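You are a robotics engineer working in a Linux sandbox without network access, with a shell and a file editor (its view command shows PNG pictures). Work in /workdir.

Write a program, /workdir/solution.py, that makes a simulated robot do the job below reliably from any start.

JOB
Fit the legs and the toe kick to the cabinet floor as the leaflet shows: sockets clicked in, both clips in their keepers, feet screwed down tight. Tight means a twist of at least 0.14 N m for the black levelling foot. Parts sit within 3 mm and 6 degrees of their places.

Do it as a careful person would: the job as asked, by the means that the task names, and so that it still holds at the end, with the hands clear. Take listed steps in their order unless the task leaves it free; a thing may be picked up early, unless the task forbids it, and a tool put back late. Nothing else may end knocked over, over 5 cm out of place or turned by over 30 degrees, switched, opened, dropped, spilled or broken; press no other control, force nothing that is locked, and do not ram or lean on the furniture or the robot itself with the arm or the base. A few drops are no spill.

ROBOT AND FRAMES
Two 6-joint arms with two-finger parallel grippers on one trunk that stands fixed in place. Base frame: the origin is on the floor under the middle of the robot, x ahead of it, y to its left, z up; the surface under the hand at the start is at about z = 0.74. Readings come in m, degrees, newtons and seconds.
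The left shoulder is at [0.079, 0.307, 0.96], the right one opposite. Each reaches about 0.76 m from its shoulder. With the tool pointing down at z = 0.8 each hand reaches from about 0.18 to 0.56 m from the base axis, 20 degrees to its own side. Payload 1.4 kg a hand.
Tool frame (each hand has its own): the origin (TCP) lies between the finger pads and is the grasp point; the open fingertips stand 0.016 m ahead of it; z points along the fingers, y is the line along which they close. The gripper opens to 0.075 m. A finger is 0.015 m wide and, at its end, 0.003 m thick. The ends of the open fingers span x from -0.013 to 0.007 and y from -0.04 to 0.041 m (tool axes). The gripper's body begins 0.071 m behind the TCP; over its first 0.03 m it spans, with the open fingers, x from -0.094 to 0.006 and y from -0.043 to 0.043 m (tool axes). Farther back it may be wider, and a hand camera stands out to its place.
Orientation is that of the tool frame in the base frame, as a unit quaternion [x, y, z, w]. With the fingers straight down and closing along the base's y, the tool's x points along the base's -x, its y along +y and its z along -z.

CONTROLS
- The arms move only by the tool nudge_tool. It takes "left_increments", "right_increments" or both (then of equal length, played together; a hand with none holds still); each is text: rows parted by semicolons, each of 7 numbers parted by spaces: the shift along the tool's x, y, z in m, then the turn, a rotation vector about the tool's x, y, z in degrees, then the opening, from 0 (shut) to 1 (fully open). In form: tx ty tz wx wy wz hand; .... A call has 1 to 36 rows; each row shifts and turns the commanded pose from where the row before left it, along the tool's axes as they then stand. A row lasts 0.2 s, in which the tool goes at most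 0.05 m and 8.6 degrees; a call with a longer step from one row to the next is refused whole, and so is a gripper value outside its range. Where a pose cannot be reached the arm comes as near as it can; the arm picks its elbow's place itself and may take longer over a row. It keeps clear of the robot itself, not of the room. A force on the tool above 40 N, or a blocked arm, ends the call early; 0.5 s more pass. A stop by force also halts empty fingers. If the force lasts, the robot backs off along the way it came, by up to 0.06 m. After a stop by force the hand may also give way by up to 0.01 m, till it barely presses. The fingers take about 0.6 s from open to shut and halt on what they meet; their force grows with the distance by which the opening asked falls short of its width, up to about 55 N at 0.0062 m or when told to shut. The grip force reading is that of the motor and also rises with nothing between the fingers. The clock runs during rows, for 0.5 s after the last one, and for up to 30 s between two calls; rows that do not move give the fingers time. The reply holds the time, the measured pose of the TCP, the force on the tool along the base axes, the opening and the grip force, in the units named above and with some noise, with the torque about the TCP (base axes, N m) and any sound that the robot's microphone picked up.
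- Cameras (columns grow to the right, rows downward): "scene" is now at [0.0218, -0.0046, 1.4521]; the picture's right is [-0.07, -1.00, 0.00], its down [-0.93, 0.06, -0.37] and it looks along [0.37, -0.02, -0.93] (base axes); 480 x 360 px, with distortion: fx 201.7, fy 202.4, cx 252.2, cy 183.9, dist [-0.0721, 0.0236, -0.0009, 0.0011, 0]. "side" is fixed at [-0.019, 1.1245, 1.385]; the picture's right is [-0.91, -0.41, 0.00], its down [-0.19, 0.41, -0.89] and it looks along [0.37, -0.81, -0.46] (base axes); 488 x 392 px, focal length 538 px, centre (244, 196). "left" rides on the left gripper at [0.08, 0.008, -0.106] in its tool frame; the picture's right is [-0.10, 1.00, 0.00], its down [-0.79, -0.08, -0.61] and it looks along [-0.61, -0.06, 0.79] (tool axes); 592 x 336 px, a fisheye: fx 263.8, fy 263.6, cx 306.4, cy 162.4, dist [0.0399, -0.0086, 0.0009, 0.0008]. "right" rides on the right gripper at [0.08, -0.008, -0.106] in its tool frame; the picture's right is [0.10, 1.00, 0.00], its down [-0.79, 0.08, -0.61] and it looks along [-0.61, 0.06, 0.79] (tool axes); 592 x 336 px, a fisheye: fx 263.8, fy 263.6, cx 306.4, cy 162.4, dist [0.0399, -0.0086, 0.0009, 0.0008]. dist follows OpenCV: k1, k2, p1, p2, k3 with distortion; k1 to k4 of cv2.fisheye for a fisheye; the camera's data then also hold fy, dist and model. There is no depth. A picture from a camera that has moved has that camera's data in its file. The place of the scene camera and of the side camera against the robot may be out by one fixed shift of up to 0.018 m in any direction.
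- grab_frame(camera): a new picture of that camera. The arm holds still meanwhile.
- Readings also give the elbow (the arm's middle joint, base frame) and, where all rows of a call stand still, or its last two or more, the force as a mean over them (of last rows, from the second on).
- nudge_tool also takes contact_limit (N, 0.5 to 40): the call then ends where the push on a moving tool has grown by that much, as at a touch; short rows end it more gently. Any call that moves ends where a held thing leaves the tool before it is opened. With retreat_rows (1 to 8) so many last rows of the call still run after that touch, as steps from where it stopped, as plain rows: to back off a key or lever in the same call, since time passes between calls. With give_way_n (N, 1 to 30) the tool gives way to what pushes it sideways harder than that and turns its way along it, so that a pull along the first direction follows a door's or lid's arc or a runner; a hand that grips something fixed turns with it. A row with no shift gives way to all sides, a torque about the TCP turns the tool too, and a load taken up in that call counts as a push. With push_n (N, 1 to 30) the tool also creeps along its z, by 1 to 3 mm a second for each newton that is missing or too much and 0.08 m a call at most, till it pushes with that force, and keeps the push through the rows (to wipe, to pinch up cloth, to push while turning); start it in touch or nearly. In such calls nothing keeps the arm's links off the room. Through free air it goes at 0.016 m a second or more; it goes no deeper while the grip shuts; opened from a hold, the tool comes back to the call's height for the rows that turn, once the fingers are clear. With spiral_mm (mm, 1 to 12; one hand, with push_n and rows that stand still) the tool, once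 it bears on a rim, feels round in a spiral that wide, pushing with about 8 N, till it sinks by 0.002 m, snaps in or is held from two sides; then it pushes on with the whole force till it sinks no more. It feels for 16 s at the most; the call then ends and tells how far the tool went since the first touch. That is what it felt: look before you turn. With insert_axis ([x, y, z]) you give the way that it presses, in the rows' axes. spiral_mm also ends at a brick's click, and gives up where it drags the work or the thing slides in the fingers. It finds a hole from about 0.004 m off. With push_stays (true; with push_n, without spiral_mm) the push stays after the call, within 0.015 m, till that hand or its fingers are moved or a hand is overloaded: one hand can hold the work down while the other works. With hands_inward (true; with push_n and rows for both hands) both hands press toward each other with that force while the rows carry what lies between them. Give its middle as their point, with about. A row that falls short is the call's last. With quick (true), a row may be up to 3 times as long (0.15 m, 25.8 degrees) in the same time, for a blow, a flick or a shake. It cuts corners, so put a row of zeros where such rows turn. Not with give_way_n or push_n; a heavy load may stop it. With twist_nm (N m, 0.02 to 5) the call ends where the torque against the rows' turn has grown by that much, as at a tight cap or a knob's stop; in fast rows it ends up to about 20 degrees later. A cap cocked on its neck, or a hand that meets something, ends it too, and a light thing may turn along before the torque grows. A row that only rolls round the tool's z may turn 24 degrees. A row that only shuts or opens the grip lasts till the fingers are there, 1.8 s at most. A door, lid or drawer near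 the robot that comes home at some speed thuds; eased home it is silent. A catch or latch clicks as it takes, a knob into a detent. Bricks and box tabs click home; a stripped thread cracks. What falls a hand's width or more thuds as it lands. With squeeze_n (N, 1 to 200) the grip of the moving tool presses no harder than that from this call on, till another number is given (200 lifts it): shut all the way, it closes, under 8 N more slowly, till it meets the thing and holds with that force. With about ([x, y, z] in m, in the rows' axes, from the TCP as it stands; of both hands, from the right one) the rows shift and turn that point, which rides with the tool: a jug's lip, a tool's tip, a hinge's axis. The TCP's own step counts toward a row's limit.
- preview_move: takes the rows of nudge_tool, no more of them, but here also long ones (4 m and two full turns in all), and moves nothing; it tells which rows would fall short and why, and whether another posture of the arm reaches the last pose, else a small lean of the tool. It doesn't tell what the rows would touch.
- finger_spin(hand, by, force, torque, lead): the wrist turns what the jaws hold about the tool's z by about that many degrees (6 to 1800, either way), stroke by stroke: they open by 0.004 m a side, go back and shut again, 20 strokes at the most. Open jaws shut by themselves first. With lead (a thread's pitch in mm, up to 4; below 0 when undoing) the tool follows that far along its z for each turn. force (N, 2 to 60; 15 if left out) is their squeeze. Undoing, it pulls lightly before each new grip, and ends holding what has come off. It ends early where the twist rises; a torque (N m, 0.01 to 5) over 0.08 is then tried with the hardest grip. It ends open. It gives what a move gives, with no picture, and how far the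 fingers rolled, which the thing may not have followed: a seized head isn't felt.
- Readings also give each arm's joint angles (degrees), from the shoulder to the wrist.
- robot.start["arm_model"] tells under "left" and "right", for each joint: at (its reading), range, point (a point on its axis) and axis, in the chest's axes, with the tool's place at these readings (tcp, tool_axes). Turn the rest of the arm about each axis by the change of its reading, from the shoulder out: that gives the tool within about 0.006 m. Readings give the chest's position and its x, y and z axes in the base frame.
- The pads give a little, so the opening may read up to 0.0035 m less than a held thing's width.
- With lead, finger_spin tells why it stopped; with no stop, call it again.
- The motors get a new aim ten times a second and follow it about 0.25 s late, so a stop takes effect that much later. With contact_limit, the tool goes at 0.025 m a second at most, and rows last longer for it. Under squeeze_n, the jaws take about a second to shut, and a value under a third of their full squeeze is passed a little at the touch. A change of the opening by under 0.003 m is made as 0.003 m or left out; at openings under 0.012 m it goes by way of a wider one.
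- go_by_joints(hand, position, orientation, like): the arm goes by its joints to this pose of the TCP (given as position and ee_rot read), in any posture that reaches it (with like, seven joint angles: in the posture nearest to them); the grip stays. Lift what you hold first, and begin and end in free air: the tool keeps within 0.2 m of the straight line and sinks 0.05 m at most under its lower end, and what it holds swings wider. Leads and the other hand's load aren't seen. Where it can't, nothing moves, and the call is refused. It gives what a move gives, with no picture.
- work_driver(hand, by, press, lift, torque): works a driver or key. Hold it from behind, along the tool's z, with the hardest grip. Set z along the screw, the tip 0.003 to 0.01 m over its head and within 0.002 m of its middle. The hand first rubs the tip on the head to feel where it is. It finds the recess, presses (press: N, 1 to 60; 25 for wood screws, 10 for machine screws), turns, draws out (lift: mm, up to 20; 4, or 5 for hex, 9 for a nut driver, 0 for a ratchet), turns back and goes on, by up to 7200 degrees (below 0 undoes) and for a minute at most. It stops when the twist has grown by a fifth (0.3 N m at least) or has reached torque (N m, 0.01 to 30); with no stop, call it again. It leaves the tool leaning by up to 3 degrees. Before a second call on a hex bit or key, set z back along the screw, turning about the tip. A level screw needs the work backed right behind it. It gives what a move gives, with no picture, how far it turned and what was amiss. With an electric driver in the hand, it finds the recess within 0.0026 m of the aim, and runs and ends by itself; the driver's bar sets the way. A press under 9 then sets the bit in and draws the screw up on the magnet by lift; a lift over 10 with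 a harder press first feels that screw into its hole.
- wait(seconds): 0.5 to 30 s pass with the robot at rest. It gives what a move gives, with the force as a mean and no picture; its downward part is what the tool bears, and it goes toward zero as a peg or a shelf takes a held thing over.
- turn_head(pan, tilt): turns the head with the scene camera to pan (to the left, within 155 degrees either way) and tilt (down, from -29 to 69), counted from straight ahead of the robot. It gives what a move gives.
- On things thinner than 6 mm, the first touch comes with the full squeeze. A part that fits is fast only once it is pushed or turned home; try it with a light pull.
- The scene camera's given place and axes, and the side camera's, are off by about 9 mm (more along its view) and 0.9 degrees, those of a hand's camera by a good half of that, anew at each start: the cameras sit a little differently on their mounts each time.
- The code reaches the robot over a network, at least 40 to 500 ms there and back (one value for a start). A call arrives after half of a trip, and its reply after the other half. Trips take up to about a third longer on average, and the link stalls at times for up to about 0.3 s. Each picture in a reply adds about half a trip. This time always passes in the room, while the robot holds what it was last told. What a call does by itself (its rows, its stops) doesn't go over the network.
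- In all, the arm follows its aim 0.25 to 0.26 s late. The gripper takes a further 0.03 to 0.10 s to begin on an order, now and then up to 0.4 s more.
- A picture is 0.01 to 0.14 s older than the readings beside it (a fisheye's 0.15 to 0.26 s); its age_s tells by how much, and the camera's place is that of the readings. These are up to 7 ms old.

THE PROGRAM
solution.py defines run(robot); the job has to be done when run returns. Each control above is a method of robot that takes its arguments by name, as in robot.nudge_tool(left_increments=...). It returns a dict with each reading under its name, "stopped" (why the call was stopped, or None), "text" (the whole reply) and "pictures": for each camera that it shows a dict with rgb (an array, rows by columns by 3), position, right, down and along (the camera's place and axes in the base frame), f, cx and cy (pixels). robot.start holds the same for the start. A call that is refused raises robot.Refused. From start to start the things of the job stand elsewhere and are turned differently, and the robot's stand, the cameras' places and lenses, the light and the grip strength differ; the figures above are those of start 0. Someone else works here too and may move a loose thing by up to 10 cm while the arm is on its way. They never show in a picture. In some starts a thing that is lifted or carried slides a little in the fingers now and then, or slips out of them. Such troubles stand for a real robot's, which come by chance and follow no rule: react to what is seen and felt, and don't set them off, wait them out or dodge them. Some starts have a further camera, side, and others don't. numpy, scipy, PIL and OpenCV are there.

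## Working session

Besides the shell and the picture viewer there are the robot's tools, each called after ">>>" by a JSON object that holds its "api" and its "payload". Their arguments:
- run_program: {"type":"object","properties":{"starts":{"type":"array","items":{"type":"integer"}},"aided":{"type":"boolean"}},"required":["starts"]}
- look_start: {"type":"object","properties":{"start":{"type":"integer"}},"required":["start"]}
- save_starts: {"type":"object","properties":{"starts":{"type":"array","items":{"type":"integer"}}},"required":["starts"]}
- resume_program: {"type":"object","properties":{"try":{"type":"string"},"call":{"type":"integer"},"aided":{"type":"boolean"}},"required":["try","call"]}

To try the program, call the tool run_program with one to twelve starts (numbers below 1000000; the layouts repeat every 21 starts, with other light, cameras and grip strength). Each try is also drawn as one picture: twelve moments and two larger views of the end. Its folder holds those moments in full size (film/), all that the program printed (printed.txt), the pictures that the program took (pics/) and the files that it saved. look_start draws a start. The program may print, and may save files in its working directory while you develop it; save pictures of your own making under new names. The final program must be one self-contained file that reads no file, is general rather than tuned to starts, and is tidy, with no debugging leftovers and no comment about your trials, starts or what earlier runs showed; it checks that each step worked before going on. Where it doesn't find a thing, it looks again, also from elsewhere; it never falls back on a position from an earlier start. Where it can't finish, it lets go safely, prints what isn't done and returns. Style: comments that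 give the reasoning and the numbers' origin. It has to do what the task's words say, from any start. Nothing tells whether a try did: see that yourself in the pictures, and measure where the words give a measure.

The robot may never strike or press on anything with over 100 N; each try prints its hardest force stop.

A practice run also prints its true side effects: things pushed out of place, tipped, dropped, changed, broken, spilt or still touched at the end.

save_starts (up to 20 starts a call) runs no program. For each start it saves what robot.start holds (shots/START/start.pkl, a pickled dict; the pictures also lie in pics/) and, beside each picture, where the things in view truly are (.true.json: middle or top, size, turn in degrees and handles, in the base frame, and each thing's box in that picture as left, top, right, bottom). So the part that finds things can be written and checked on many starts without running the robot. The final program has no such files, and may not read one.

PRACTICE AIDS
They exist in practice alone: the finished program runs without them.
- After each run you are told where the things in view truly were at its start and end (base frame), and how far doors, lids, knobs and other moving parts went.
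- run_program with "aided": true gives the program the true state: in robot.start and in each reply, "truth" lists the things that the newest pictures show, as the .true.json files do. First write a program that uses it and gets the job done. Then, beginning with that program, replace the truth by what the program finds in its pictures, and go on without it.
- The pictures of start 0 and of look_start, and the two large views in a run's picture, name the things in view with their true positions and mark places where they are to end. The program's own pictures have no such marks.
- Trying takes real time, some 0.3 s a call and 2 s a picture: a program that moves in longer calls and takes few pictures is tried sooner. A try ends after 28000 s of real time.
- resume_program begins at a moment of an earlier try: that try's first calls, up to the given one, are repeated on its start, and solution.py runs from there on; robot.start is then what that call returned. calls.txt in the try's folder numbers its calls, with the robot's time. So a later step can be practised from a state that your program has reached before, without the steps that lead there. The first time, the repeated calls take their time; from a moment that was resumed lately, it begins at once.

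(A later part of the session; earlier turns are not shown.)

```bash
cd /workdir && ls && wc -l src/* && cat build.py && cat hooks.py
```

```text
__pycache__
b1.py
b2.py
b3.py
b4.py
b5.py
build.py
c1.py
c2.py
c3.py
cam.py
core.py
d1.py
d2.py
dev.py
e1.py
e2.py
e3.py
e4.py
e5.py
e6.py
e7.py
e8.py
ed.py
ed1.py
ed2.py
ed3.py
ed4.py
ed5.py
fs.py
g.sh
hooks.py
kin.py
lg.sh
lint.py
mont.py
mv.py
pics
rect.py
rs.py
rs2.py
runs
rv.py
sf.py
shapefit.py
shapes.py
sheet.py
shots
solution.py
src
src_031
src_038
src_v1
start0
survey.gz
t1.py
t10.py
t11.py
t12.py
t13.py
t14.py
t2.py
t20.py
t21.py
t22.py
t23.py
t24.py
t25.py
t3.py
t30.py
t31.py
t32.py
t33.py
t34.py
t35.py
t36.py
t37.py
t38.py
t39.py
t4.py
t40.py
t5.py
t6.py
t7.py
t8.py
t9.py
tmp
tp.py
u1.py
u2.py
u3.py
u4.py
up.py
ut.py
vis.py
z.py
zc.py
   194 src/p1_geometry.py
   189 src/p2_shapes.py
   336 src/p3_vision.py
   149 src/p4_kinds.py
   512 src/p5_world.py
   215 src/p6_arm.py
   107 src/p7_survey.py
   228 src/p8_plan.py
   626 src/p9_job.py
  2556 total
import glob,sys
src=''.join(open(f).read() for f in sorted(glob.glob('/workdir/src/p*.py')))
open('/workdir/core.py','w').write(src)
if len(sys.argv)>1:
    open('/workdir/solution.py','w').write(src if sys.argv[1]=='final' else src+'\n\n'+open('/workdir/hooks.py').read()+'\n'+(open(sys.argv[1]).read() if sys.argv[1]!='dev' else ''))
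# ---- development hooks
import time as _time, pickle as _pickle, json as _json, glob as _glob, os as _os, traceback as _tb
np.set_printoptions(precision=1,suppress=True,linewidth=220)
_LOG=open('log.txt','w',buffering=1); _T0=_time.time(); _ST=int(_os.getcwd().split('start')[-1].split('_')[0])
def log(*a): print('%4.0f'%(_time.time()-_T0),*a,file=_LOG)
def kname(n): return [k for k in('socket','foot','clip','board','panel','leg') if k in n][0].replace('board','toe kick')
def yaw(X): return np.degrees(np.arctan2(X[1,0],X[0,0]))
def fmt(X): return '%s %s'%(np.round(X[:3,3]*1000,1),np.round(np.degrees(Rotation.from_matrix(X[:3,:3]).as_rotvec()),1))
_CENTRE={'socket':5.5,'leg':39,'foot':15.5}
class Dev:
    t=0; truth=[]; pics=0; calls=0; scene=None; last=None
def truth0():
    T={}
    for f in _glob.glob(f'/workdir/shots/{_ST%21}/pics/*.true.json'):
        for t in _json.load(open(f))['things']: T[(t['name'],tuple(t['centre']))]=t
    return list(T.values())
def versus(t,tr):
    if not tr: return '%s %s t%.0f'%(t.kind.name,np.round(t.middle*1000).astype(int),tilt(t.pose))
    u=min(tr,key=lambda u:norm(u['centre']-t.middle)); per=360/len(t.kind.alike); dy=(yaw(t.pose)-u['yaw']+per/2)%per-per/2
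    return '%s%s %s y%.0f t%.0f/%d d%.2f'%(t.kind.name,'' if kname(u['name'])==t.kind.name else '!='+kname(u['name']),np.round((t.middle-u['centre'])*1000).astype(int),dy if per>20 else 0,tilt(t.pose),u['tilt'],t.seen_from)
def panel_versus(S,tr):
    for u in tr:
        if 'panel' in u['name']: return 'panel err %s %.1f'%(np.round((S.panel[:3,3]-u['centre'])*1000-[0,0,9],1),(yaw(S.panel)-u['yaw']+180)%360-180)
def draw(v,bodies,s=2):
    im=cv2.resize((255*(v.rgb[:,:,::-1]/255.)**0.7).astype('uint8'),None,fx=s,fy=s,interpolation=cv2.INTER_CUBIC)
    for i,(sh,X) in enumerate(bodies):
        if sh in (HOUSING,PLATFORM): continue
        for p in Outline(v,sh,X,bodies[:i]+bodies[i+1:],1).uv: cv2.circle(im,tuple(int(a) for a in np.round((p+.5)*s-.5)),int(s>=4),(0,0,255),-1)
    return np.ascontiguousarray(im[::-1,::-1] if v.fisheye else im)
def state(S):
    import copy
    c=S.calibration
    return dict(cal=dict(c.__dict__),mat=S.mat,fixed=S.fixed,mats=dict(S.mats),start=getattr(S,'panel_start',None),
      things=[(t.kind.name,t.X,t.cov,t.seen_from,None if t.holder is None else 'panel' if t.holder is c else t.holder.name) for t in S.things],done=[t.done for t in S.things],
      arms={n:{k:v for k,v in a.__dict__.items() if k!='scene'} for n,a in S.arms.items()})
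def restore(S,d):
    S.calibration.__dict__.update(d['cal']); S.mat,S.fixed,S.mats=d['mat'],d['fixed'],d['mats']; K={k.name:k for k in(*SMALL_KINDS,BOARDS)}; S.things=[]; S.panel_start=d.get('start')
    for n,a in d['arms'].items(): S.arms[n].__dict__.update(a)
    for k,X,cov,sf,h in d['things']:
        t=Thing(K[k],X,cov,sf); t.holder=None if h is None else S.calibration if h=='panel' else S.arms[h]; S.things.append(t)
    for t,x in zip(S.things,d.get('done',[])): t.done=x
def dump(o,name):
    import gzip
    with gzip.open(name,'wb',1) as f: _pickle.dump(o,f)
def undump(name):
    import gzip
    return _pickle.load(gzip.open(name,'rb'))
class Spy:
    def __init__(s,robot): s.r=robot; s.start=robot.start; s.Refused=robot.Refused; Dev.truth=robot.start.get('truth',[])
    def __getattr__(s,name):
        def f(**k):
            r=getattr(s.r,name)(**k); Dev.calls+=1
            if name=='grab_frame': Dev.pic=r['pictures'][k['camera']]; Dev.truth=r.get('truth',[])
            if name!='grab_frame': Dev.t=r.get('t',0)
            extra=[l for l in r['text'].split('\n') if not l.startswith(('t:','left_','right_','left joints','right joints','chest','head pan','stops so far'))]
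            if extra and name!='grab_frame': log('  call',Dev.calls,name,{a:b for a,b in k.items() if 'incr' not in a},' | '.join(extra)[:400])
            return r
        return f
def wrap(cls,name):
    def deco(g):
        old=getattr(cls,name); setattr(cls,name,lambda *a,**k:g(old,*a,**k))
    return deco
@wrap(Scene,'picture')
def _(old,S,name):
    v=old(S,name); Dev.pics+=1; Dev.scene=S
    d=state(S); d['mat']=d['fixed']=None
    dump(dict(pic=Dev.pic,name=name,state=d,truth=Dev.truth),'v%03d.gz'%Dev.pics); log('picture',Dev.pics,name,'call',Dev.calls); return v
@wrap(Calibration,'learn')
def _(old,c,predict,view,fit):
    X,cov=c.expect(predict,view); old(c,predict,view,fit)
    log('  learn',predict.__name__,'q%.2f s%.2f n%.0f'%(fit.quality,fit.score,fit.support),fmt(inverse(X)@fit.X),'off',c.offsets(view.name) if view.name in SIDES else '',panel_versus(Dev.scene,Dev.truth) if c.panel is not None else '')
@wrap(Scene,'see')
def _(old,S,view,thing,*a,**k):
    X=thing.pose; r=old(S,view,thing,*a,**k); f=Dev.last
    log('  see',r,'q%.2f s%.2f n%.0f c%.2f'%(f.quality,f.score,f.support,f.colours()[0] if f.support else 0),fmt(inverse(X)@thing.pose),versus(thing,Dev.truth)); return r
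@wrap(Scene,'add')
def _(old,S,thing):
    old(S,thing)
    if thing.seen_from<0.6 or thing.kind is BOARDS: log('  add',versus(thing,Dev.truth))
_best_fit=best_fit
def best_fit(*a,**k):
    Dev.last=_best_fit(*a,**k); return Dev.last
def guarded(f):
    def run(robot):
        try: f(Spy(robot))
        except (Exception,TooMany): log(_tb.format_exc()); print(_tb.format_exc()[-300:])
    return run
@wrap(Arm,'settle')
def _(old,A,goal,point=PAD,*a,**k):
    n=Dev.calls; r=old(A,goal,point,*a,**k); o=A.off(goal,point); log('  settle',Dev.calls-n,o[:3]*1000,np.degrees(o[3:])); return r
def _planned(old,S,*a):
    t0=_time.time(); m=old(S,*a); kind=m.thing.kind
    if isinstance(m,Scoop):
        log('plan SCOOP',kind.name,np.round(m.thing.middle*1000).astype(int),m.arm.name,'c%.1f w%.0f lean%.0f'%(m.cost,m.width*1000,180-tilt(m.pick)),m.arm.joints_at(m.pick),m.drag[:3,3]*1000); return m
    hp=lambda M:'lean%.0f room%.0f roll%.0f'%(180-tilt(M),joint_room(m.arm.joints_at(M)),m.arm.joints_at(M)[5])
    log('plan',kind.name,np.round(m.thing.middle*1000).astype(int),m.arm.name,'c%.1f g%d w%.1f'%(m.cost,m.index[1],kind.costs[m.index[1]]),hp(m.pick),'->',hp(m.place),np.round(m.target[:3,3]*1000).astype(int),'final' if m.final else 'STAGE','%.1fs'%(_time.time()-t0)); return m
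wrap(Planner,'plan')(_planned); wrap(Planner,'plan_aside')(_planned)
def checkpoint(S,name=''):
    dump(state(S),'cp_%d.gz'%Dev.calls); log('CHECKPOINT',name,Dev.calls)
def resumed(robot,run,call,cls=None):
    pics=_pickle.load(open(f'/workdir/shots/{_ST%21}/start.pkl','rb'))['pictures']; robot.start=dict(robot.start,pictures=pics)
    S=(cls or Job)(robot); restore(S,undump(f'/workdir/runs/{run}/cp_{call}.gz')); Dev.scene=S; Dev.calls=call; Dev.resumed=True; return S
def stat(A,goal,thing,tag):
    o=A.off(goal,thing.X[:3,3]); log(tag,'off',o[:3]*1000,np.degrees(o[3:]),'F',A.force,'w%.1f'%(A.width*1000),'aim-read',(A.aim-A.read_pose)[:3,3]*1000)
def true_in(t,seat):
    P=[u for u in Dev.truth if 'panel' in u['name']]; 
    if not P or not Dev.truth: return 'no truth'
    P=P[0]; u=min(Dev.truth,key=lambda u:norm(u['centre']-t.middle)); S=Dev.scene
    F=shift(np.add(P['centre'],[0,0,.009]))@rot(2,np.clip((yaw(S.panel)-P['yaw']+180)%360-180,-.5,.5)+P['yaw'])@seat
    c={'socket':(0,0,5.5),'leg':(0,0,39),'foot':(0,0,15.5),'clip':(0,-11,10),'toe kick':(0,4,42.5)}[t.kind.name]; per=360/len(t.kind.alike)
    return 'TRUE %s y%.0f t%d'%(carry(inverse(F),u['centre'])*1000-c,(u['yaw']-yaw(F)+per/2)%per-per/2,u['tilt'])
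def rel(t,seat):
    S=Dev.scene; X=min(inverse(S.panel@seat)@t.pose@t.kind.alike,key=lambda X:gap(X,LEVEL)[1]); return fmt(X)+' '+true_in(t,seat)
def seat_of(t): return min(Dev.scene.seats(t.kind),key=lambda X:norm(((Dev.scene.panel@X)[:3,3]-t.pose[:3,3])[:2]))
def read_rel(t): return fmt(min(inverse(Dev.scene.panel@seat_of(t))@t.pose@t.kind.alike,key=lambda X:gap(X,LEVEL)[1]))
@wrap(Arm,'work')
def _(old,A,*a,**k):
    r=old(A,*a,**k); log('>>   work',Dev.calls,read_rel(A.load) if A.load else '','F',A.force,'T',np.round(r[A.name+'_ft_torque'],2).tolist(),'w%.1f'%(A.width*1000)); return r
@wrap(Job,'watch')
def _(old,S,t):
    try: return old(S,t)
    finally: log('>> watch',Dev.pics,'q%.2f'%Dev.last.quality,rel(t,seat_of(t)))
@wrap(Job,'lower')
def _(old,S,t,most):
    A=t.holder; o=A.send; z=[]
    def send(*a,**k):
        r=o(*a,**k); z.append((round(A.pose[2,3]*1000,1),round(A.force[2],1))); return r
    A.send=send; old(S,t,most); del A.send; log('>> lower',' '.join('%.1f:%.1f'%p for p in z),read_rel(t))
@wrap(Job,'step')
def _(old,S,kind,seat):
    checkpoint(S); log('== STEP',kind.name,np.round((S.panel@seat)[:2,3]*1000),'call',Dev.calls,'t%.0f'%Dev.t,'cpu%.0f'%_time.process_time()); old(S,kind,seat)
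    t=S.in_seat(kind,seat); log('== result',kind.name,t and t.done,t and rel(t,seat))
@wrap(Job,'note')
def _(old,S,trouble):
    log('!! TROUBLE',trouble,'call',Dev.calls,'pic',Dev.pics,' '.join(f.name for f in _tb.extract_tb(trouble.__traceback__) if f.name not in('_','<lambda>','_planned'))); old(S,trouble); checkpoint(S)
    if not isinstance(trouble,Trouble): log(_tb.format_exc())
    Dev.troubles=getattr(Dev,'troubles',0)+1
    if Dev.troubles>=MAX_TROUBLES: raise TooMany('too many troubles')
MAX_TROUBLES=9
class TooMany(BaseException): pass
@wrap(Job,'gather')
def _(old,S):
    if not Dev.resumed: surveyed(S)
    old(S)
Dev.resumed=False
def surveyed(S):
    tr=truth0(); dump(state(S),'survey.gz'); log('== survey',panel_versus(S,tr),len(S.things),[k.name for k in S.missing()],'; '.join(versus(t,tr) for t in S.things))
@wrap(Job,'stroke')
def _(old,S,sweep,h):
    r=old(S,sweep,h); log('>> stroke',sweep.arm.name,sweep.headings[[0,-1]],'lean%.0f'%(180-tilt(sweep.grasp)),r[0],'%.0f h%.1f'%(r[1],r[2]*1000)); return r
@wrap(Job,'measure')
def _(old,S,t,v):
    r=old(S,t,v); log('>> measure',Dev.pics,r,'q%.2f'%Dev.last.quality,rel(t,seat_of(t))); return r
@wrap(Job,'measure_board')
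def _(old,S,t):
    old(S,t); log('>> check_board',rel(t,seat_of(t)))
@wrap(Job,'grasp')
def _(old,S,m,*a):
    old(S,m,*a); log('>> grasped',m.thing.kind.name,'w%.1f'%(m.arm.width*1000),'call',Dev.calls)
_run=run
run=guarded(_run)
def go_on(robot,name,call):
    S=resumed(robot,name,call); start=S.panel_start
    def prepare():
        if start is not None: S.panel_start=start
        if any(a.load or not a.opening for a in S.arms.values()): S.recover()
        if not any(t.done for t in S.things): Job.prepare(S)
    S.prepare=prepare; S.work(); S.finish()
for _n in ('draw_panel','push_panel','draw_nearer'):
    @wrap(Job,_n)
    def _(old,S,a,_n=_n):
        checkpoint(S); log('== ',_n,a*1000 if _n!='draw_nearer' else '','call',Dev.calls); old(S,a); log('== done',_n,fmt(S.panel),panel_versus(S,Dev.truth))
```

```bash
cd /workdir && cat src/p8_plan.py
```

```text
# ---------------------------------------------------------------------------------- planning

HOVER = 0.05
# By how much the fingers stand wider than the part as they come and go.
GAPE = 0.014
# The cost of keeping none, one, ... all of the clearances from the things around.
CROWDING = np.array([np.inf, 5, 1.6, 0.6, 0.2, 0])
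# What has to be free around a panel that is moved.
PANEL_ROOM = Shape([box((-200, 200), (-135, 135), (0, 99), BLACK)], DARK)


class Access:
    """For a part at a pose: what each grasp (columns) costs each arm (rows), and its tool pose."""

    def __init__(self, arms, kind, pose, obstacles, lift=HOVER):
        self.pose, self.widths = pose, kind.widths
        tools = pose @ kind.alike[:, None] @ kind.grasps
        lean = 180 - tilt(tools)
        costs = np.full((len(arms),) + lean.shape, np.inf)
        for cost, arm in zip(costs, arms):
            near = np.nonzero(lean < 62)
            q = arm.joints_at(tools[near])
            room = np.minimum(joint_room(q), joint_room(arm.joints_at(shift(lift * UP) @ tools[near])))
            # The wrist is soft, so a leaning tool presses badly; at the end of a range it
            # cannot correct its place.
            value = (lean[near] / 30) ** 2 + 6 / np.maximum(room, 1) + (q[:, 5] / 200) ** 2
            for width in np.unique(kind.widths):
                k = np.flatnonzero((room > 2) & (kind.widths[near[1]] == width))
                chosen = near[0][k], near[1][k]
                cost[chosen] = value[k] + CROWDING[arm.clearance(tools[chosen], width + GAPE, obstacles)]
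            # What has gone wrong once is likely to go wrong again if it is done the same way.
            for M in arm.mishaps:
                cost += 2 * (norm((tools - M)[..., :3, 3]) < 0.08) * (norm((tools - M)[..., :3, :3]).max(-1) < 0.35)
        self.costs = costs.min(1)
        self.tools = tools[costs.argmin(1), np.arange(len(kind.grasps))]


class Move:
    """One pick and place: the tool's poses at both ends, and where the part is to be."""

    def __init__(self, arms, thing, start, target, costs):
        self.index = np.unravel_index(costs.argmin(), costs.shape)
        self.thing, self.arm, self.cost = thing, arms[self.index[0]], costs[self.index]
        self.pick, self.place, self.target = start.tools[self.index], target.tools[self.index], target.pose
        self.width, self.final = start.widths[self.index[1]], False
        # Fingers that go down beside the board come along their own line, to keep clear of it.
        self.way_up = -self.pick[:3, 2] / -self.pick[2, 2] if thing.kind is BOARDS else UP
        self.top = carry(start.pose, thing.kind.points)[:, 2].max() - carry(self.pick, FINGER_POINTS)[:, 2].min()
        self.hover = self.raised(max(HOVER, self.top + 0.02))

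    def raised(self, height):
        return shift(height * self.way_up) @ self.pick


class Scoop:
    """A way to draw a part nearer that no grasp reaches. Laid on its side, one finger over the
    other, the hand reaches 5 cm farther: there it nips the part's near edge and drags it."""

    def __init__(self, arm, thing, heading, lean, roll, obstacles):
        self.arm, self.thing, self.final = arm, thing, False
        points = carry(thing.pose, thing.kind.points)
        outward, sideways, _ = rot(2, heading)[:3, :3].T
        offsets = points - thing.pose[:3, 3]
        near = (offsets @ outward)[np.abs(offsets @ sideways) < 0.012].min()
        # The lower tip goes 5 mm past the near edge, 3 mm over the table.
        tip = thing.pose[:3, 3] + (near + 0.005) * outward
        tip[2] = points[:, 2].min() + 0.003
        frame = hand_pose(tip, heading, lean) @ rot(2, roll)
        x, y, z = carry(inverse(frame), points).T
        upper = np.sign(frame[2, 1])
        self.width = min((upper * y)[(z < 0.005) & (np.abs(x) < 0.02)].max() + 0.004, FULL_OPENING)
        self.pick = frame @ shift([0.002, upper * (self.width / 2 + 0.0035), -0.0165])
        self.hover = shift(0.02 * UP) @ self.pick @ shift(-HOVER * UP)
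        drags = shift(np.outer(np.arange(0, 0.105, 0.01), -outward))
        free = (arm.clearance(shift(0.002 * UP) @ drags @ self.pick, self.width, obstacles) > 0) \
            & (obstacles.level(carry(drags, points), -0.006) > 1)
        steps = np.argmin(np.r_[free, False])
        self.drag = drags[steps - 1]
        room = joint_room(arm.joints_at(np.array([self.pick, self.hover, self.drag @ self.pick]))).min()
        self.cost = 30 + 6 / room + abs(lean - 60) / 10 - steps if room > 2 and steps > 3 else np.inf


class Planner(Survey):
    # Poses through which the panel is about to be moved.
    panel_track = ()

    def seats(self, kind):
        """Poses of the fitted parts in the panel's frame."""
        if kind is BOARDS:
            return [shift(mm(0, -99.8, 0))]
        height = {SOCKETS: 0, LEGS: 6, CLIPS: 22, FEET: 84 - 14.6}[kind]
        return [shift(mm(x, y, height)) for x, y in SOCKET_PLACES[-kind.count:]]

    def spots(self, thing, heights):
        """Free, level places where a part can be put down to be taken in another way."""
        kind, found = thing.kind, []
        floor = np.where(self.mat, heights, 9).astype(np.float32)
        for seat in self.seats(SOCKETS):
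            stamp(floor, Shape([box((-50, 50), (-40, 40), (0, 99), BLACK)], DARK), self.panel @ seat)
        stamp(floor, BOARD, self.panel @ self.seats(BOARDS)[0])
        for pose in self.panel_track:
            stamp(floor, PANEL_ROOM, pose)
        points = grid((200, 640), (-480, 480), (0, 0), 20)
        for R in rot(2, np.arange(0, 360 / len(kind.alike), 15 if kind is BOARDS else 45)):
            R, taken = R @ kind.rests[0][0], []
            outline = carry(R, kind.points)[::3]
            around = np.vstack([outline + step for step in grid((-14, 14), (-14, 14), (0, 0), 14)])
            under = floor[cells(points[:, None] + around)]
            # The middle of the table first, as both hands reach it.
            for k in sorted(np.flatnonzero(np.ptp(under, axis=1) < 0.002),
                            key=lambda k: norm(points[k] - [0.38, 0, 0])):
                if under[k].max() < self.support(points[k]) + 0.002 and len(taken) < 14 \
                        and all(norm(points[k] - p) > 0.085 for p in taken):
                    taken.append(points[k])
                    found.append(shift(points[k] + self.support(points[k]) * UP) @ R)
        return found

    def heights_when_fitted(self, thing):
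        """The heights around a loose part by the time at which it will be wanted."""
        heights = self.heights([thing])
        for kind in LEAFLET_ORDER[:LEAFLET_ORDER.index(thing.kind) + 1]:
            for seat in self.seats(kind) if kind is not BOARDS or thing.kind is not BOARDS else ():
                stamp(heights, kind.shape, self.panel @ seat)
        return heights

    def access(self, thing, heights=None):
        """The grasps of a loose part where it lies."""
        heights = self.heights([thing]) if heights is None else heights
        # A part that is measured as sunk into the table shows that the table is that much lower.
        sunk = max(0, TABLE - carry(thing.pose, thing.kind.points)[:, 2].min())
        start = Access(self.arms.values(), thing.kind, thing.pose, Obstacles(heights - sunk))
        # A hand that already hovers over a part keeps to its plan unless another is far better.
        for costs, tools, arm in zip(start.costs, start.tools, self.arms.values()):
            costs += np.minimum(norm((shift(HOVER * UP) @ tools - arm.pose)[:, :3].reshape(-1, 12)
                                     * np.tile([1, 1, 1, 10], 3)), 1)
        return start

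    def plan_aside(self, thing):
        """The cheapest move of a part, loose or held, to some free spot near it."""
        arm, heights = thing.holder, self.heights([thing])
        arms = [arm] if arm else list(self.arms.values())
        kind = thing.kind.held_as(thing.X, arm.load_width) if arm else thing.kind
        start, obstacles, moves = None if arm else self.access(thing), Obstacles(self.heights_when_fitted(thing)), []
        for X in self.spots(thing, heights):
            stage = Access(arms, kind, X, obstacles)
            costs = stage.costs + kind.costs + 5 * norm(X[:3, 3] - thing.middle) + (0 if arm else start.costs)
            moves.append(Move(arms, thing, start or stage, stage, costs))
        return self.cheapest(moves, [] if arm else [thing], f"there is no way to put the {kind.name} aside")

    @staticmethod
    def lies_on(thing, kind, seat):
        """Whether a thing lies on a part's seat (base frame) or within a finger's breadth of it."""
        place = cKDTree(carry(seat, kind.points)[:, :2])
        return place.query(carry(thing.pose, thing.kind.points)[:, :2])[0].min() < 0.015

    def goal(self, kind, seat, heights):
        """The grasps at a seat, and what each costs for the fitting itself."""
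        goal = Access(self.arms.values(), kind, seat, Obstacles(heights), kind.stroke + 0.025)
        # Beyond 30 degrees of lean the wrist gives way so much under a push that parts jam.
        return goal, (2 * goal.costs + np.maximum(150 - tilt(goal.tools), 0) / 2 + kind.blindness
                      + np.where(kind.costs > 1, np.inf, kind.costs))

    def panel_way(self):
        """The shift of the panel, if any is needed, that brings the toe kick's place within reach."""
        def cost(nearer):
            return self.goal(BOARDS, shift([-nearer, 0, 0]) @ self.panel @ self.seats(BOARDS)[0], self.fixed)[1].min()

        def rubbing(way):
            track = carry(shift(np.outer((0.3, 0.6, 1), way)) @ self.panel, grid((-195, 195), (-120, 120), (0, 0), 5))
            return (self.fixed[cells(track)] > TABLE + 0.005).sum() + 500 * abs(way[1])

        if cost(0) < 6:
            return None
        nearer = next((d for d in np.arange(0.02, 0.15, 0.01) if cost(d) < 3.5), 0.15)
        return min((np.array([-nearer, y, 0]) for y in np.arange(-0.03, 0.031, 0.005)), key=rubbing)

    def plan(self, kind, seat):
        """The first move of the cheapest way to bring one of the loose parts to its seat."""
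        arms = list(self.arms.values())
        # A part of this kind that lies on the seat has to be the one, or it would be in the way.
        things = [thing for thing in self.loose(kind) if self.lies_on(thing, kind, seat)] or self.loose(kind)
        if not things:
            raise Trouble(f"no {kind.name} is to be found")
        goal, to_go = self.goal(kind, seat, self.heights(things if len(things) == 1 else ()))
        if not np.isfinite(to_go).any():
            raise Trouble(f"no hand reaches the seat of the {kind.name}")
        starts, moves = {}, []
        for thing in things:
            start = starts[thing] = self.access(thing)
            moves.append(Move(arms, thing, start, goal, start.costs + to_go))
            moves[-1].final = True
        if moves and min(move.cost for move in moves) < to_go.min() + 5:
            return min(moves, key=lambda move: move.cost)

        # Putting a part down on the way costs 4; twice is the most that is planned for.
        for thing, start in starts.items():
            if not np.isfinite(start.costs).any():
                continue
            heights = self.heights([thing])
            obstacles = Obstacles(heights)
            stages = [Access(arms, kind, X, obstacles) for X in self.spots(thing, heights)]
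            onward = to_go
            for _ in range(2):
                values = [stage.costs + kind.costs + 4 + (stage.costs + onward).min() for stage in stages]
                onward = np.min([to_go, *values], 0)
            moves += [Move(arms, thing, start, stage, start.costs + value) for stage, value in zip(stages, values)]
            if min(move.cost for move in moves) < to_go.min() + 10:
                break
        return self.cheapest(moves, things, f"no {kind.name} can be taken")

    def cheapest(self, moves, things, complaint):
        """The cheapest of the moves or, if none can be made, of the ways to scoop one of the things."""
        best = min(moves, key=lambda move: move.cost, default=None)
        if best is None or np.isinf(best.cost):
            best = min((s for thing in things for s in self.scoops(thing)), key=lambda s: s.cost, default=None)
        if best is None or np.isinf(best.cost):
            raise Trouble(complaint)
        return best

    def scoops(self, thing):
        arm = min(self.arms.values(), key=lambda arm: norm(thing.middle - shoulder(arm.side)))
        x, y, _ = thing.middle - shoulder(arm.side)
        obstacles = Obstacles(self.heights([thing]))
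        headings = np.degrees(np.arctan2(y, x)) + np.arange(-40, 41, 10)
        return [Scoop(arm, thing, *way, obstacles) for way in itertools.product(headings, (55, 60, 65), (90, -90))
                if np.hypot(x, y) > 0.62 and thing.kind is not BOARDS]
```

```bash
cd /workdir && sed -n 1,330p src/p9_job.py
```

```text
# ---------------------------------------------------------------------------------- handling

class Handler(Planner):
    """Taking, carrying and putting down."""

    def approach(self, plan):
        """Hover, look and plan anew, until a picture from right above bears the plan out."""
        view = None
        for _ in range(8):
            move = plan()
            distance, angle = gap(move.arm.pose, move.hover)
            if view is not None and move.thing.seen_in == view.number and distance < 0.02 and angle < 20:
                return move
            move.arm.travel(move.hover, FULL_OPENING)
            count = len(self.loose(move.thing.kind))
            view = self.picture(move.arm.name)
            self.see_panel(view)
            self.review(view, move.thing)
            if len(self.loose(move.thing.kind)) < count and move.thing.kind in self.missing():
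                self.last_loss = move.thing.middle
                raise Trouble(f"a {move.thing.kind.name} is no longer where it was")
        raise Trouble(f"no good view of a {move.thing.kind.name}")

    def close_on(self, move):
        """Go down from the hover and shut the fingers. By how much the tool missed its pose."""
        arm, thing = move.arm, move.thing
        obstacles = Obstacles(self.heights([thing]))
        # As wide as the things around allow; the robot judges its way by the present opening.
        openings = np.minimum(move.width + GAPE * np.array([2.5, 2, 1.5, 1]), FULL_OPENING)
        opening = max(openings, key=lambda w: min(3, arm.clearance(move.pick[None], w, obstacles)[0]))
        arm.send([], opening, rest=2)
        # The tool rests up to a centimetre off its aim, so it settles before the tips pass the top.
        arm.settle(move.raised(move.top + 0.006), within=0.002, degrees=2, tries=3)
        # Fingers that stop too wide have caught a socket's plate or a holder, and try higher up.
        for height in (0, 0.003):
            arm.settle(move.raised(height), within=0.0015, degrees=1.5, tries=4)
            missed = untwist(inverse(move.pick) @ arm.pose)
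            arm.send([], 0, rest=2, squeeze_n=200)
            excess = arm.width - move.width + 0.0015
            if abs(excess) < 0.005:
                return missed
            if excess < 0 or height:
                raise Trouble(f"the fingers closed to {arm.width:.3f} m on the {thing.kind.name}")
            arm.send([], opening, rest=3)

    def grasp(self, move, lift=HOVER):
        arm, thing, missed = move.arm, move.thing, self.close_on(move)
        # The pads centre the part and square it up, but leave it free to turn about their line.
        thing.holder, thing.X = arm, inverse(move.pick @ twist(missed * [1, 0, 1, 0, 1, 0])) @ thing.pose
        arm.load_width, arm.load_as_taken = move.width, thing.X
        thing.cov = spread_in(spread((1.5, 0.7, 1.5), (1.5, 2, 3)), shift(-PAD) @ thing.X)
        if thing.kind is BOARDS:
            # From within its own plane the camera cannot tell the board's height and slope.
            thing.cov = spread_in(spread((0.5, 0.7, 0.5), (0.7, 0.2, 2)), shift(-PAD) @ thing.X)
        arm.follow([shift(h * lift * UP) @ arm.pose for h in (0.2, 0.5, 1)], rest=0)

    def watch(self, thing):
        """Measure panel and held part in one picture; the part may have slid in the fingers."""
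        view = self.picture(thing.holder.name)
        panel_seen = self.see_panel(view)
        slacks = [spread(0.2, 0.15), spread((0.2, 1, 0.2), (3, 0.2, 3))] if thing.kind is BOARDS else \
            [spread((0.5, 0.3, 0.5), (0.5, 1, 0.5)), spread((4, 1, 4), (3, 12, 3))]
        if not self.see(view, thing, *(spread_in(slack, shift(-PAD) @ thing.X) for slack in slacks)):
            raise Trouble(f"the {thing.kind.name} is not in the fingers as it should be")
        return panel_seen

    def holding_at(self, thing, target):
        """The tool's pose, near its present one, that brings its load to a target."""
        tools = target @ thing.kind.alike @ inverse(thing.X)
        return min(tools, key=lambda M: gap(M, thing.holder.pose)[1])

    def let_go(self, thing, holder):
        arm = thing.holder
        arm.send([], arm.load_width + GAPE, rest=3)
        thing.hand_to(holder)
        thing.cov = thing.cov + spread(1.5, 1.5)
        self.withdraw(arm)

    def withdraw(self, arm):
        arm.follow([shift(h * UP) @ arm.pose for h in (0.01, 0.025, HOVER)], rest=2)

    def lower(self, thing, most):
        """Go down in small steps until the thing is felt to stand."""
        arm, borne = thing.holder, []
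        for _ in range(int(most / 0.002)):
            arm.send([shift(-0.002 * UP) @ arm.aim], rest=2)
            borne.append(arm.force[2])
            # The first step only turns the joints' friction round.
            if borne[-1] > min(borne[1:], default=np.inf) + (7 if thing.kind is BOARDS else 4):
                return

    def set_down(self, move):
        arm, thing, height = move.arm, move.thing, 0.008
        arm.travel(shift(0.025 * UP) @ move.place)
        try:
            self.watch(thing)
        except Trouble:
            # How it hangs is not known then, so the feeling for the table starts higher up.
            height = 0.025
        arm.settle(shift(height * UP) @ self.holding_at(thing, move.target), thing.tip, 0.003, 2, tries=2)
        self.lower(thing, height + 0.014)
        self.let_go(thing, None)

    def draw_nearer(self, scoop):
        arm, thing, back = scoop.arm, scoop.thing, shift(-0.02 * UP)
        arm.send([], scoop.width, rest=2)
        arm.settle(scoop.pick @ back, within=0.0015, degrees=2, tries=4)
        arm.send([arm.aim @ inverse(back)], rest=2)
        arm.send([], 0, rest=4, squeeze_n=15)
        arm.send(between(arm.aim, shift(0.003 * UP) @ scoop.drag @ arm.aim, 10), rest=2)
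        arm.send([], scoop.width, rest=3, squeeze_n=200)
        arm.send([arm.aim @ back @ back, shift(0.02 * UP) @ arm.aim @ back @ back])
        # It may have tipped or stayed behind, so it is found anew.
        self.things.remove(thing)
        self.last_loss = carry(scoop.drag, thing.middle)
        for view in self.views(self.last_loss, 0.12, count=1):
            self.review(view)

    def put_aside(self, thing):
        """A closer look may replace a thing by a new entry, so it is known by kind and place."""
        def plan():
            if not self.loose(thing.kind):
                raise Trouble(f"the {thing.kind.name} is not there")
            return self.plan_aside(min(self.loose(thing.kind), key=lambda t: norm(t.middle - thing.middle)))

        self.carry_out(self.approach(plan))

    def carry_out(self, move):
        if isinstance(move, Scoop):
            return self.draw_nearer(move)
        self.grasp(move)
        if move.final:
            move.arm.travel(shift((move.thing.kind.stroke + 0.025) * UP) @ move.place)
        else:
            self.set_down(move)

    def bring(self, kind, seat):
        """Take a part and carry it over its seat, if need be putting it down on the way."""
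        for _ in range(7):
            other = next((thing for thing in self.loose()
                          if thing.kind is not kind and self.lies_on(thing, kind, self.panel @ seat)), None)
            if other:
                self.put_aside(other)
                continue
            self.search(lambda: [kind] * (not self.loose(kind)))
            move = self.approach(lambda: self.plan(kind, self.panel @ seat))
            self.carry_out(move)
            if move.final:
                return move.thing
        raise Trouble(f"the {kind.name} cannot be brought to its seat")

    def gather(self):
        """Fetch the parts that the fitted ones would put out of reach, while that can be done."""
        for _ in range(6):
            thing = next((t for t in self.loose() if t.kind in (LEGS, CLIPS, FEET)
                          and self.access(t, self.heights_when_fitted(t)).costs.min()
                          > min(self.access(t).costs.min() + 3, 99)), None)
            if thing is None:
                return
            self.put_aside(thing)

    # -- moving the panel

    def draw_panel(self, way):
        """Clear the way, then pull with a hand on each near socket, so that it does not turn."""
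        self.panel_track = shift(np.outer((0, 1), way)) @ self.panel
        room = np.zeros(MAP_SHAPE, np.float32)
        for pose in self.panel_track:
            stamp(room, PANEL_ROOM, pose)
        for _ in self.things[:]:
            thing = next((t for t in self.loose() if room[cells(carry(t.pose, t.kind.points))].any()), None)
            if thing:
                self.put_aside(thing)
        self.panel_track = ()
        sockets = sorted((t for t in self.things if t.kind is SOCKETS and t.done), key=lambda t: t.middle[0])
        for arm in self.arms.values():
            arm.park()
        for arm in self.arms.values():
            socket = max(sockets[:2], key=lambda t: arm.side * t.middle[1])
            access = Access([arm], SOCKETS, socket.pose, Obstacles(self.heights([socket])))
            move = self.cheapest([Move([arm], socket, access, access, access.costs + SOCKETS.costs)], [],
                                 "no hand can pull the panel")
            arm.follow(arm.route(move.hover, FULL_OPENING), FULL_OPENING, rest=2)
            self.see_panel(self.picture(arm.name))
            self.close_on(move)
            arm.anchor(arm.pose)
        holds = {arm: arm.pose for arm in self.arms.values()}
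        # It slides at about 10 N; the hands take turns, 6 mm at a time.
        for share in np.linspace(0, 1, 2 + int(norm(way) / 0.006)):
            for arm, hold in holds.items():
                arm.work(PAD, [(shift(share * way) @ hold, 5 * unit(way))], rest=0)
        moved = np.mean([carry(arm.pose, PAD) - carry(hold, PAD) for arm, hold in holds.items()], 0)
        for arm, hold in holds.items():
            arm.work(PAD, [(shift(moved) @ hold, 0 * UP)])
        for arm in holds:
            arm.send([], FULL_OPENING, rest=3)
            self.withdraw(arm)
        self.panel_moved(moved)

    def push_panel(self, way):
        """Push it away with the flat of the shut fingers, on the middle of its near edge."""
        across = self.panel[:3, 1] * np.sign(self.panel[0, 1])
        edge = self.panel[:3, 3] - 0.124 * unit(way) / (unit(way) @ across) - 0.012 * UP
        poses = hand_pose(edge, np.degrees(np.arctan2(across[1], across[0])) + [90, -90], 0) @ shift(-2 * PAD)
        arm, pose = max(itertools.product(self.arms.values(), poses), key=lambda choice: joint_room(
            choice[0].joints_at(shift(np.outer((0, 1), way)) @ choice[1])).min())
        back = shift(-0.015 * unit(way))
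        arm.travel(shift(HOVER * UP) @ back @ pose, FULL_OPENING)
        self.see_panel(self.picture(arm.name))
        arm.send([], 0, rest=2, squeeze_n=200)
        arm.settle(back @ pose, within=0.002, degrees=2, tries=3)
        arm.anchor(back @ pose)
        arm.work(PAD, [(pose, force * unit(way)) for force in (0, 3, 6)]
                 + [(shift(s * way) @ pose, 9 * unit(way)) for s in np.linspace(0, 1, 2 + int(norm(way) / 0.004))])
        moved = carry(arm.pose, 2 * PAD) - carry(pose, 2 * PAD)
        arm.work(PAD, [(shift(moved) @ M @ pose, 0 * UP) for M in (LEVEL, back)])
        self.withdraw(arm)
        self.panel_moved(moved)

    def panel_moved(self, moved):
        self.calibration.panel = shift(moved * [1, 1, 0]) @ self.calibration.panel
        self.calibration.loosen_panel(6, 2)
        self.inspect_panel()


# ----------------------------------------------------------------------------------- fitting

# Of the foot's thread, from its fall per turn.
PITCH = 0.0025
# N m as read. The joints' friction may make up half of it, which leaves well over 0.14.
TIGHT = 0.45
# The opening in which the fingers pass round the foot's disc.
ROUND_THE_FOOT = 0.064


class Sweep:
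    """The longest clockwise turn about a seat's axis that an arm can make with a grasp."""

    STEP = 7.5

    def __init__(self, arm, seat, grasp, obstacles):
        self.arm, self.seat, self.grasp = arm, seat, grasp
        self.tip = inverse(grasp)[:3, 3]
        headings = -np.arange(0, 720, self.STEP)
        tools = self.pose(headings, 0)
        free = np.minimum(*(joint_room(arm.joints_at(self.pose(headings, h))) for h in (0, 0.04))) > 4
        free[free] = arm.clearance(tools[free], ROUND_THE_FOOT, obstacles) >= 2
        runs = [list(run) for ok, run in itertools.groupby(range(len(free)), free.__getitem__) if ok]
        self.headings = headings[max(runs, key=len, default=[0])]
        # Strokes for the thread's 3.6 turns, and a leaning tool is less exact.
        self.cost = 1300 / (np.ptp(self.headings) + 1) + ((180 - tilt(grasp)) / 25) ** 2 + 2 * arm.parked

    def pose(self, heading, height):
        return shift(height * UP) @ self.arm.scene.panel @ self.seat @ rot(2, heading) @ self.grasp

    def way(self, start, end):
        return np.linspace(start, end, 2 + int(abs(end - start) / self.STEP))

    def reached(self):
        """The heading at which the tool is now."""
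        middle = self.headings.mean()
        return middle + np.degrees(untwist(self.arm.pose @ inverse(self.pose(middle, 0)))[5])


class Fitter(Handler):
    """The leaflet's steps. A seat is a pose in the panel's frame."""

    def line_up(self, thing, target, height, within, degrees=1.0):
        """Bring a held part to a height over a target in the panel's frame."""
        arm = thing.holder
        if not self.watch(thing):
            raise Trouble("the panel is not where it was")
        goal = self.holding_at(thing, self.panel @ target)
        slid = norm(carry(thing.X, thing.kind.shape.middle) - carry(arm.load_as_taken, thing.kind.shape.middle))
        if joint_room(arm.joints_at(goal)) < -1.5 or slid > 0.012 or tilt(inverse(arm.load_as_taken) @ thing.X) > 15:
            raise Trouble(f"as the {thing.kind.name} sits in the fingers, it cannot be fitted")
        arm.settle(shift(height * UP) @ goal, thing.tip, within, degrees, tries=5)
        arm.anchor(shift(height * UP) @ goal)
        return goal

    def enter(self, thing, seat, stirs, depth=0.009):
        """Get a part's tip into the mouth of its seat, and to some depth."""
        arm, stroke = thing.holder, thing.kind.stroke
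        self.line_up(thing, seat, stroke + 0.007, 0.002)
        # A camera measures worst along its view, so later tries go a little short and long.
        sight = unit(carry(inverse(self.panel @ seat) @ arm.pose, CAMERA_PLACE) * [1, 1, 0])
        for offset, stir in zip(mm(0, 0, 1.5, -1.5, -1.5, 1.5), itertools.cycle(stirs)):
            goal = self.line_up(thing, seat @ shift(offset * sight), stroke + 0.0025, 0.0008)

            def at(depth):
                return shift((stroke - depth) * UP) @ goal

            # The tip rests on the rim and is pushed sideways all round, under a load that eases
            # and grows again: at some moment it slides, and drops in. Stir is that push in N.
            k = np.arange(28 * (stir > 0))
            down, side = np.interp(k, (0, 17, 27), (7, 2, 7)), np.interp(k, (0, 6, 21, 27), (0.4, 1, 0.9, 0.3)) * stir
            circling = [(at(0), (s * np.cos(a), s * np.sin(a), -f)) for a, s, f in zip(np.radians(60) * k, side, down)]
            arm.work(thing.tip, [(at(0), 0 * UP), (at(0.0015), 0 * UP)] + circling
                     + [(at(depth * share), -3 * UP) for share in (1 / 3, 2 / 3, 1)])
            # Under a push the links bend, unseen by the motors, by a millimetre for each 4 N.
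            if max(arm.force[2] - 3, 0) / 4000 - arm.off(at(depth), thing.tip)[2] < min(0.0045, depth / 2):
                return goal
            arm.work(thing.tip, [(at(-h), 0 * UP) for h in (0, 0.003, 0.006)])
        raise Trouble(f"the {thing.kind.name} does not find its seat")

    def push_home(self, thing, goal, force):
        """Press ever harder until a snap is heard or the force is reached, then ease off."""
        arm, depth = thing.holder, thing.kind.stroke - 0.009
        moves = [(shift(h * UP) @ goal, -3 * UP) for h in np.linspace(depth, 0, 2 + int(depth / 0.006))]
        reached = 3
        for asked in range(min(force, 18), 55, 6):
            reply = arm.work(thing.tip, moves + [(goal, -f * UP) for f in np.arange(reached, asked + 1, 3)])
            moves, reached = [], asked
            if self.snapped or reply["short"] or arm.force[2] > force:
                break
        arm.work(thing.tip, [(goal, -f * UP) for f in np.linspace(reached, 2, 5)])

    def fit_socket(self, seat):
        socket = self.bring(SOCKETS, seat)
        self.snapped = False
        self.push_home(socket, self.enter(socket, seat, (0, 3.5)), 33)
        if not self.snapped:
            raise Trouble("the socket does not click in")
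        self.let_go(socket, self.calibration)

    def fit_leg(self, seat):
        leg = self.bring(LEGS, seat)
        self.snapped = False
```

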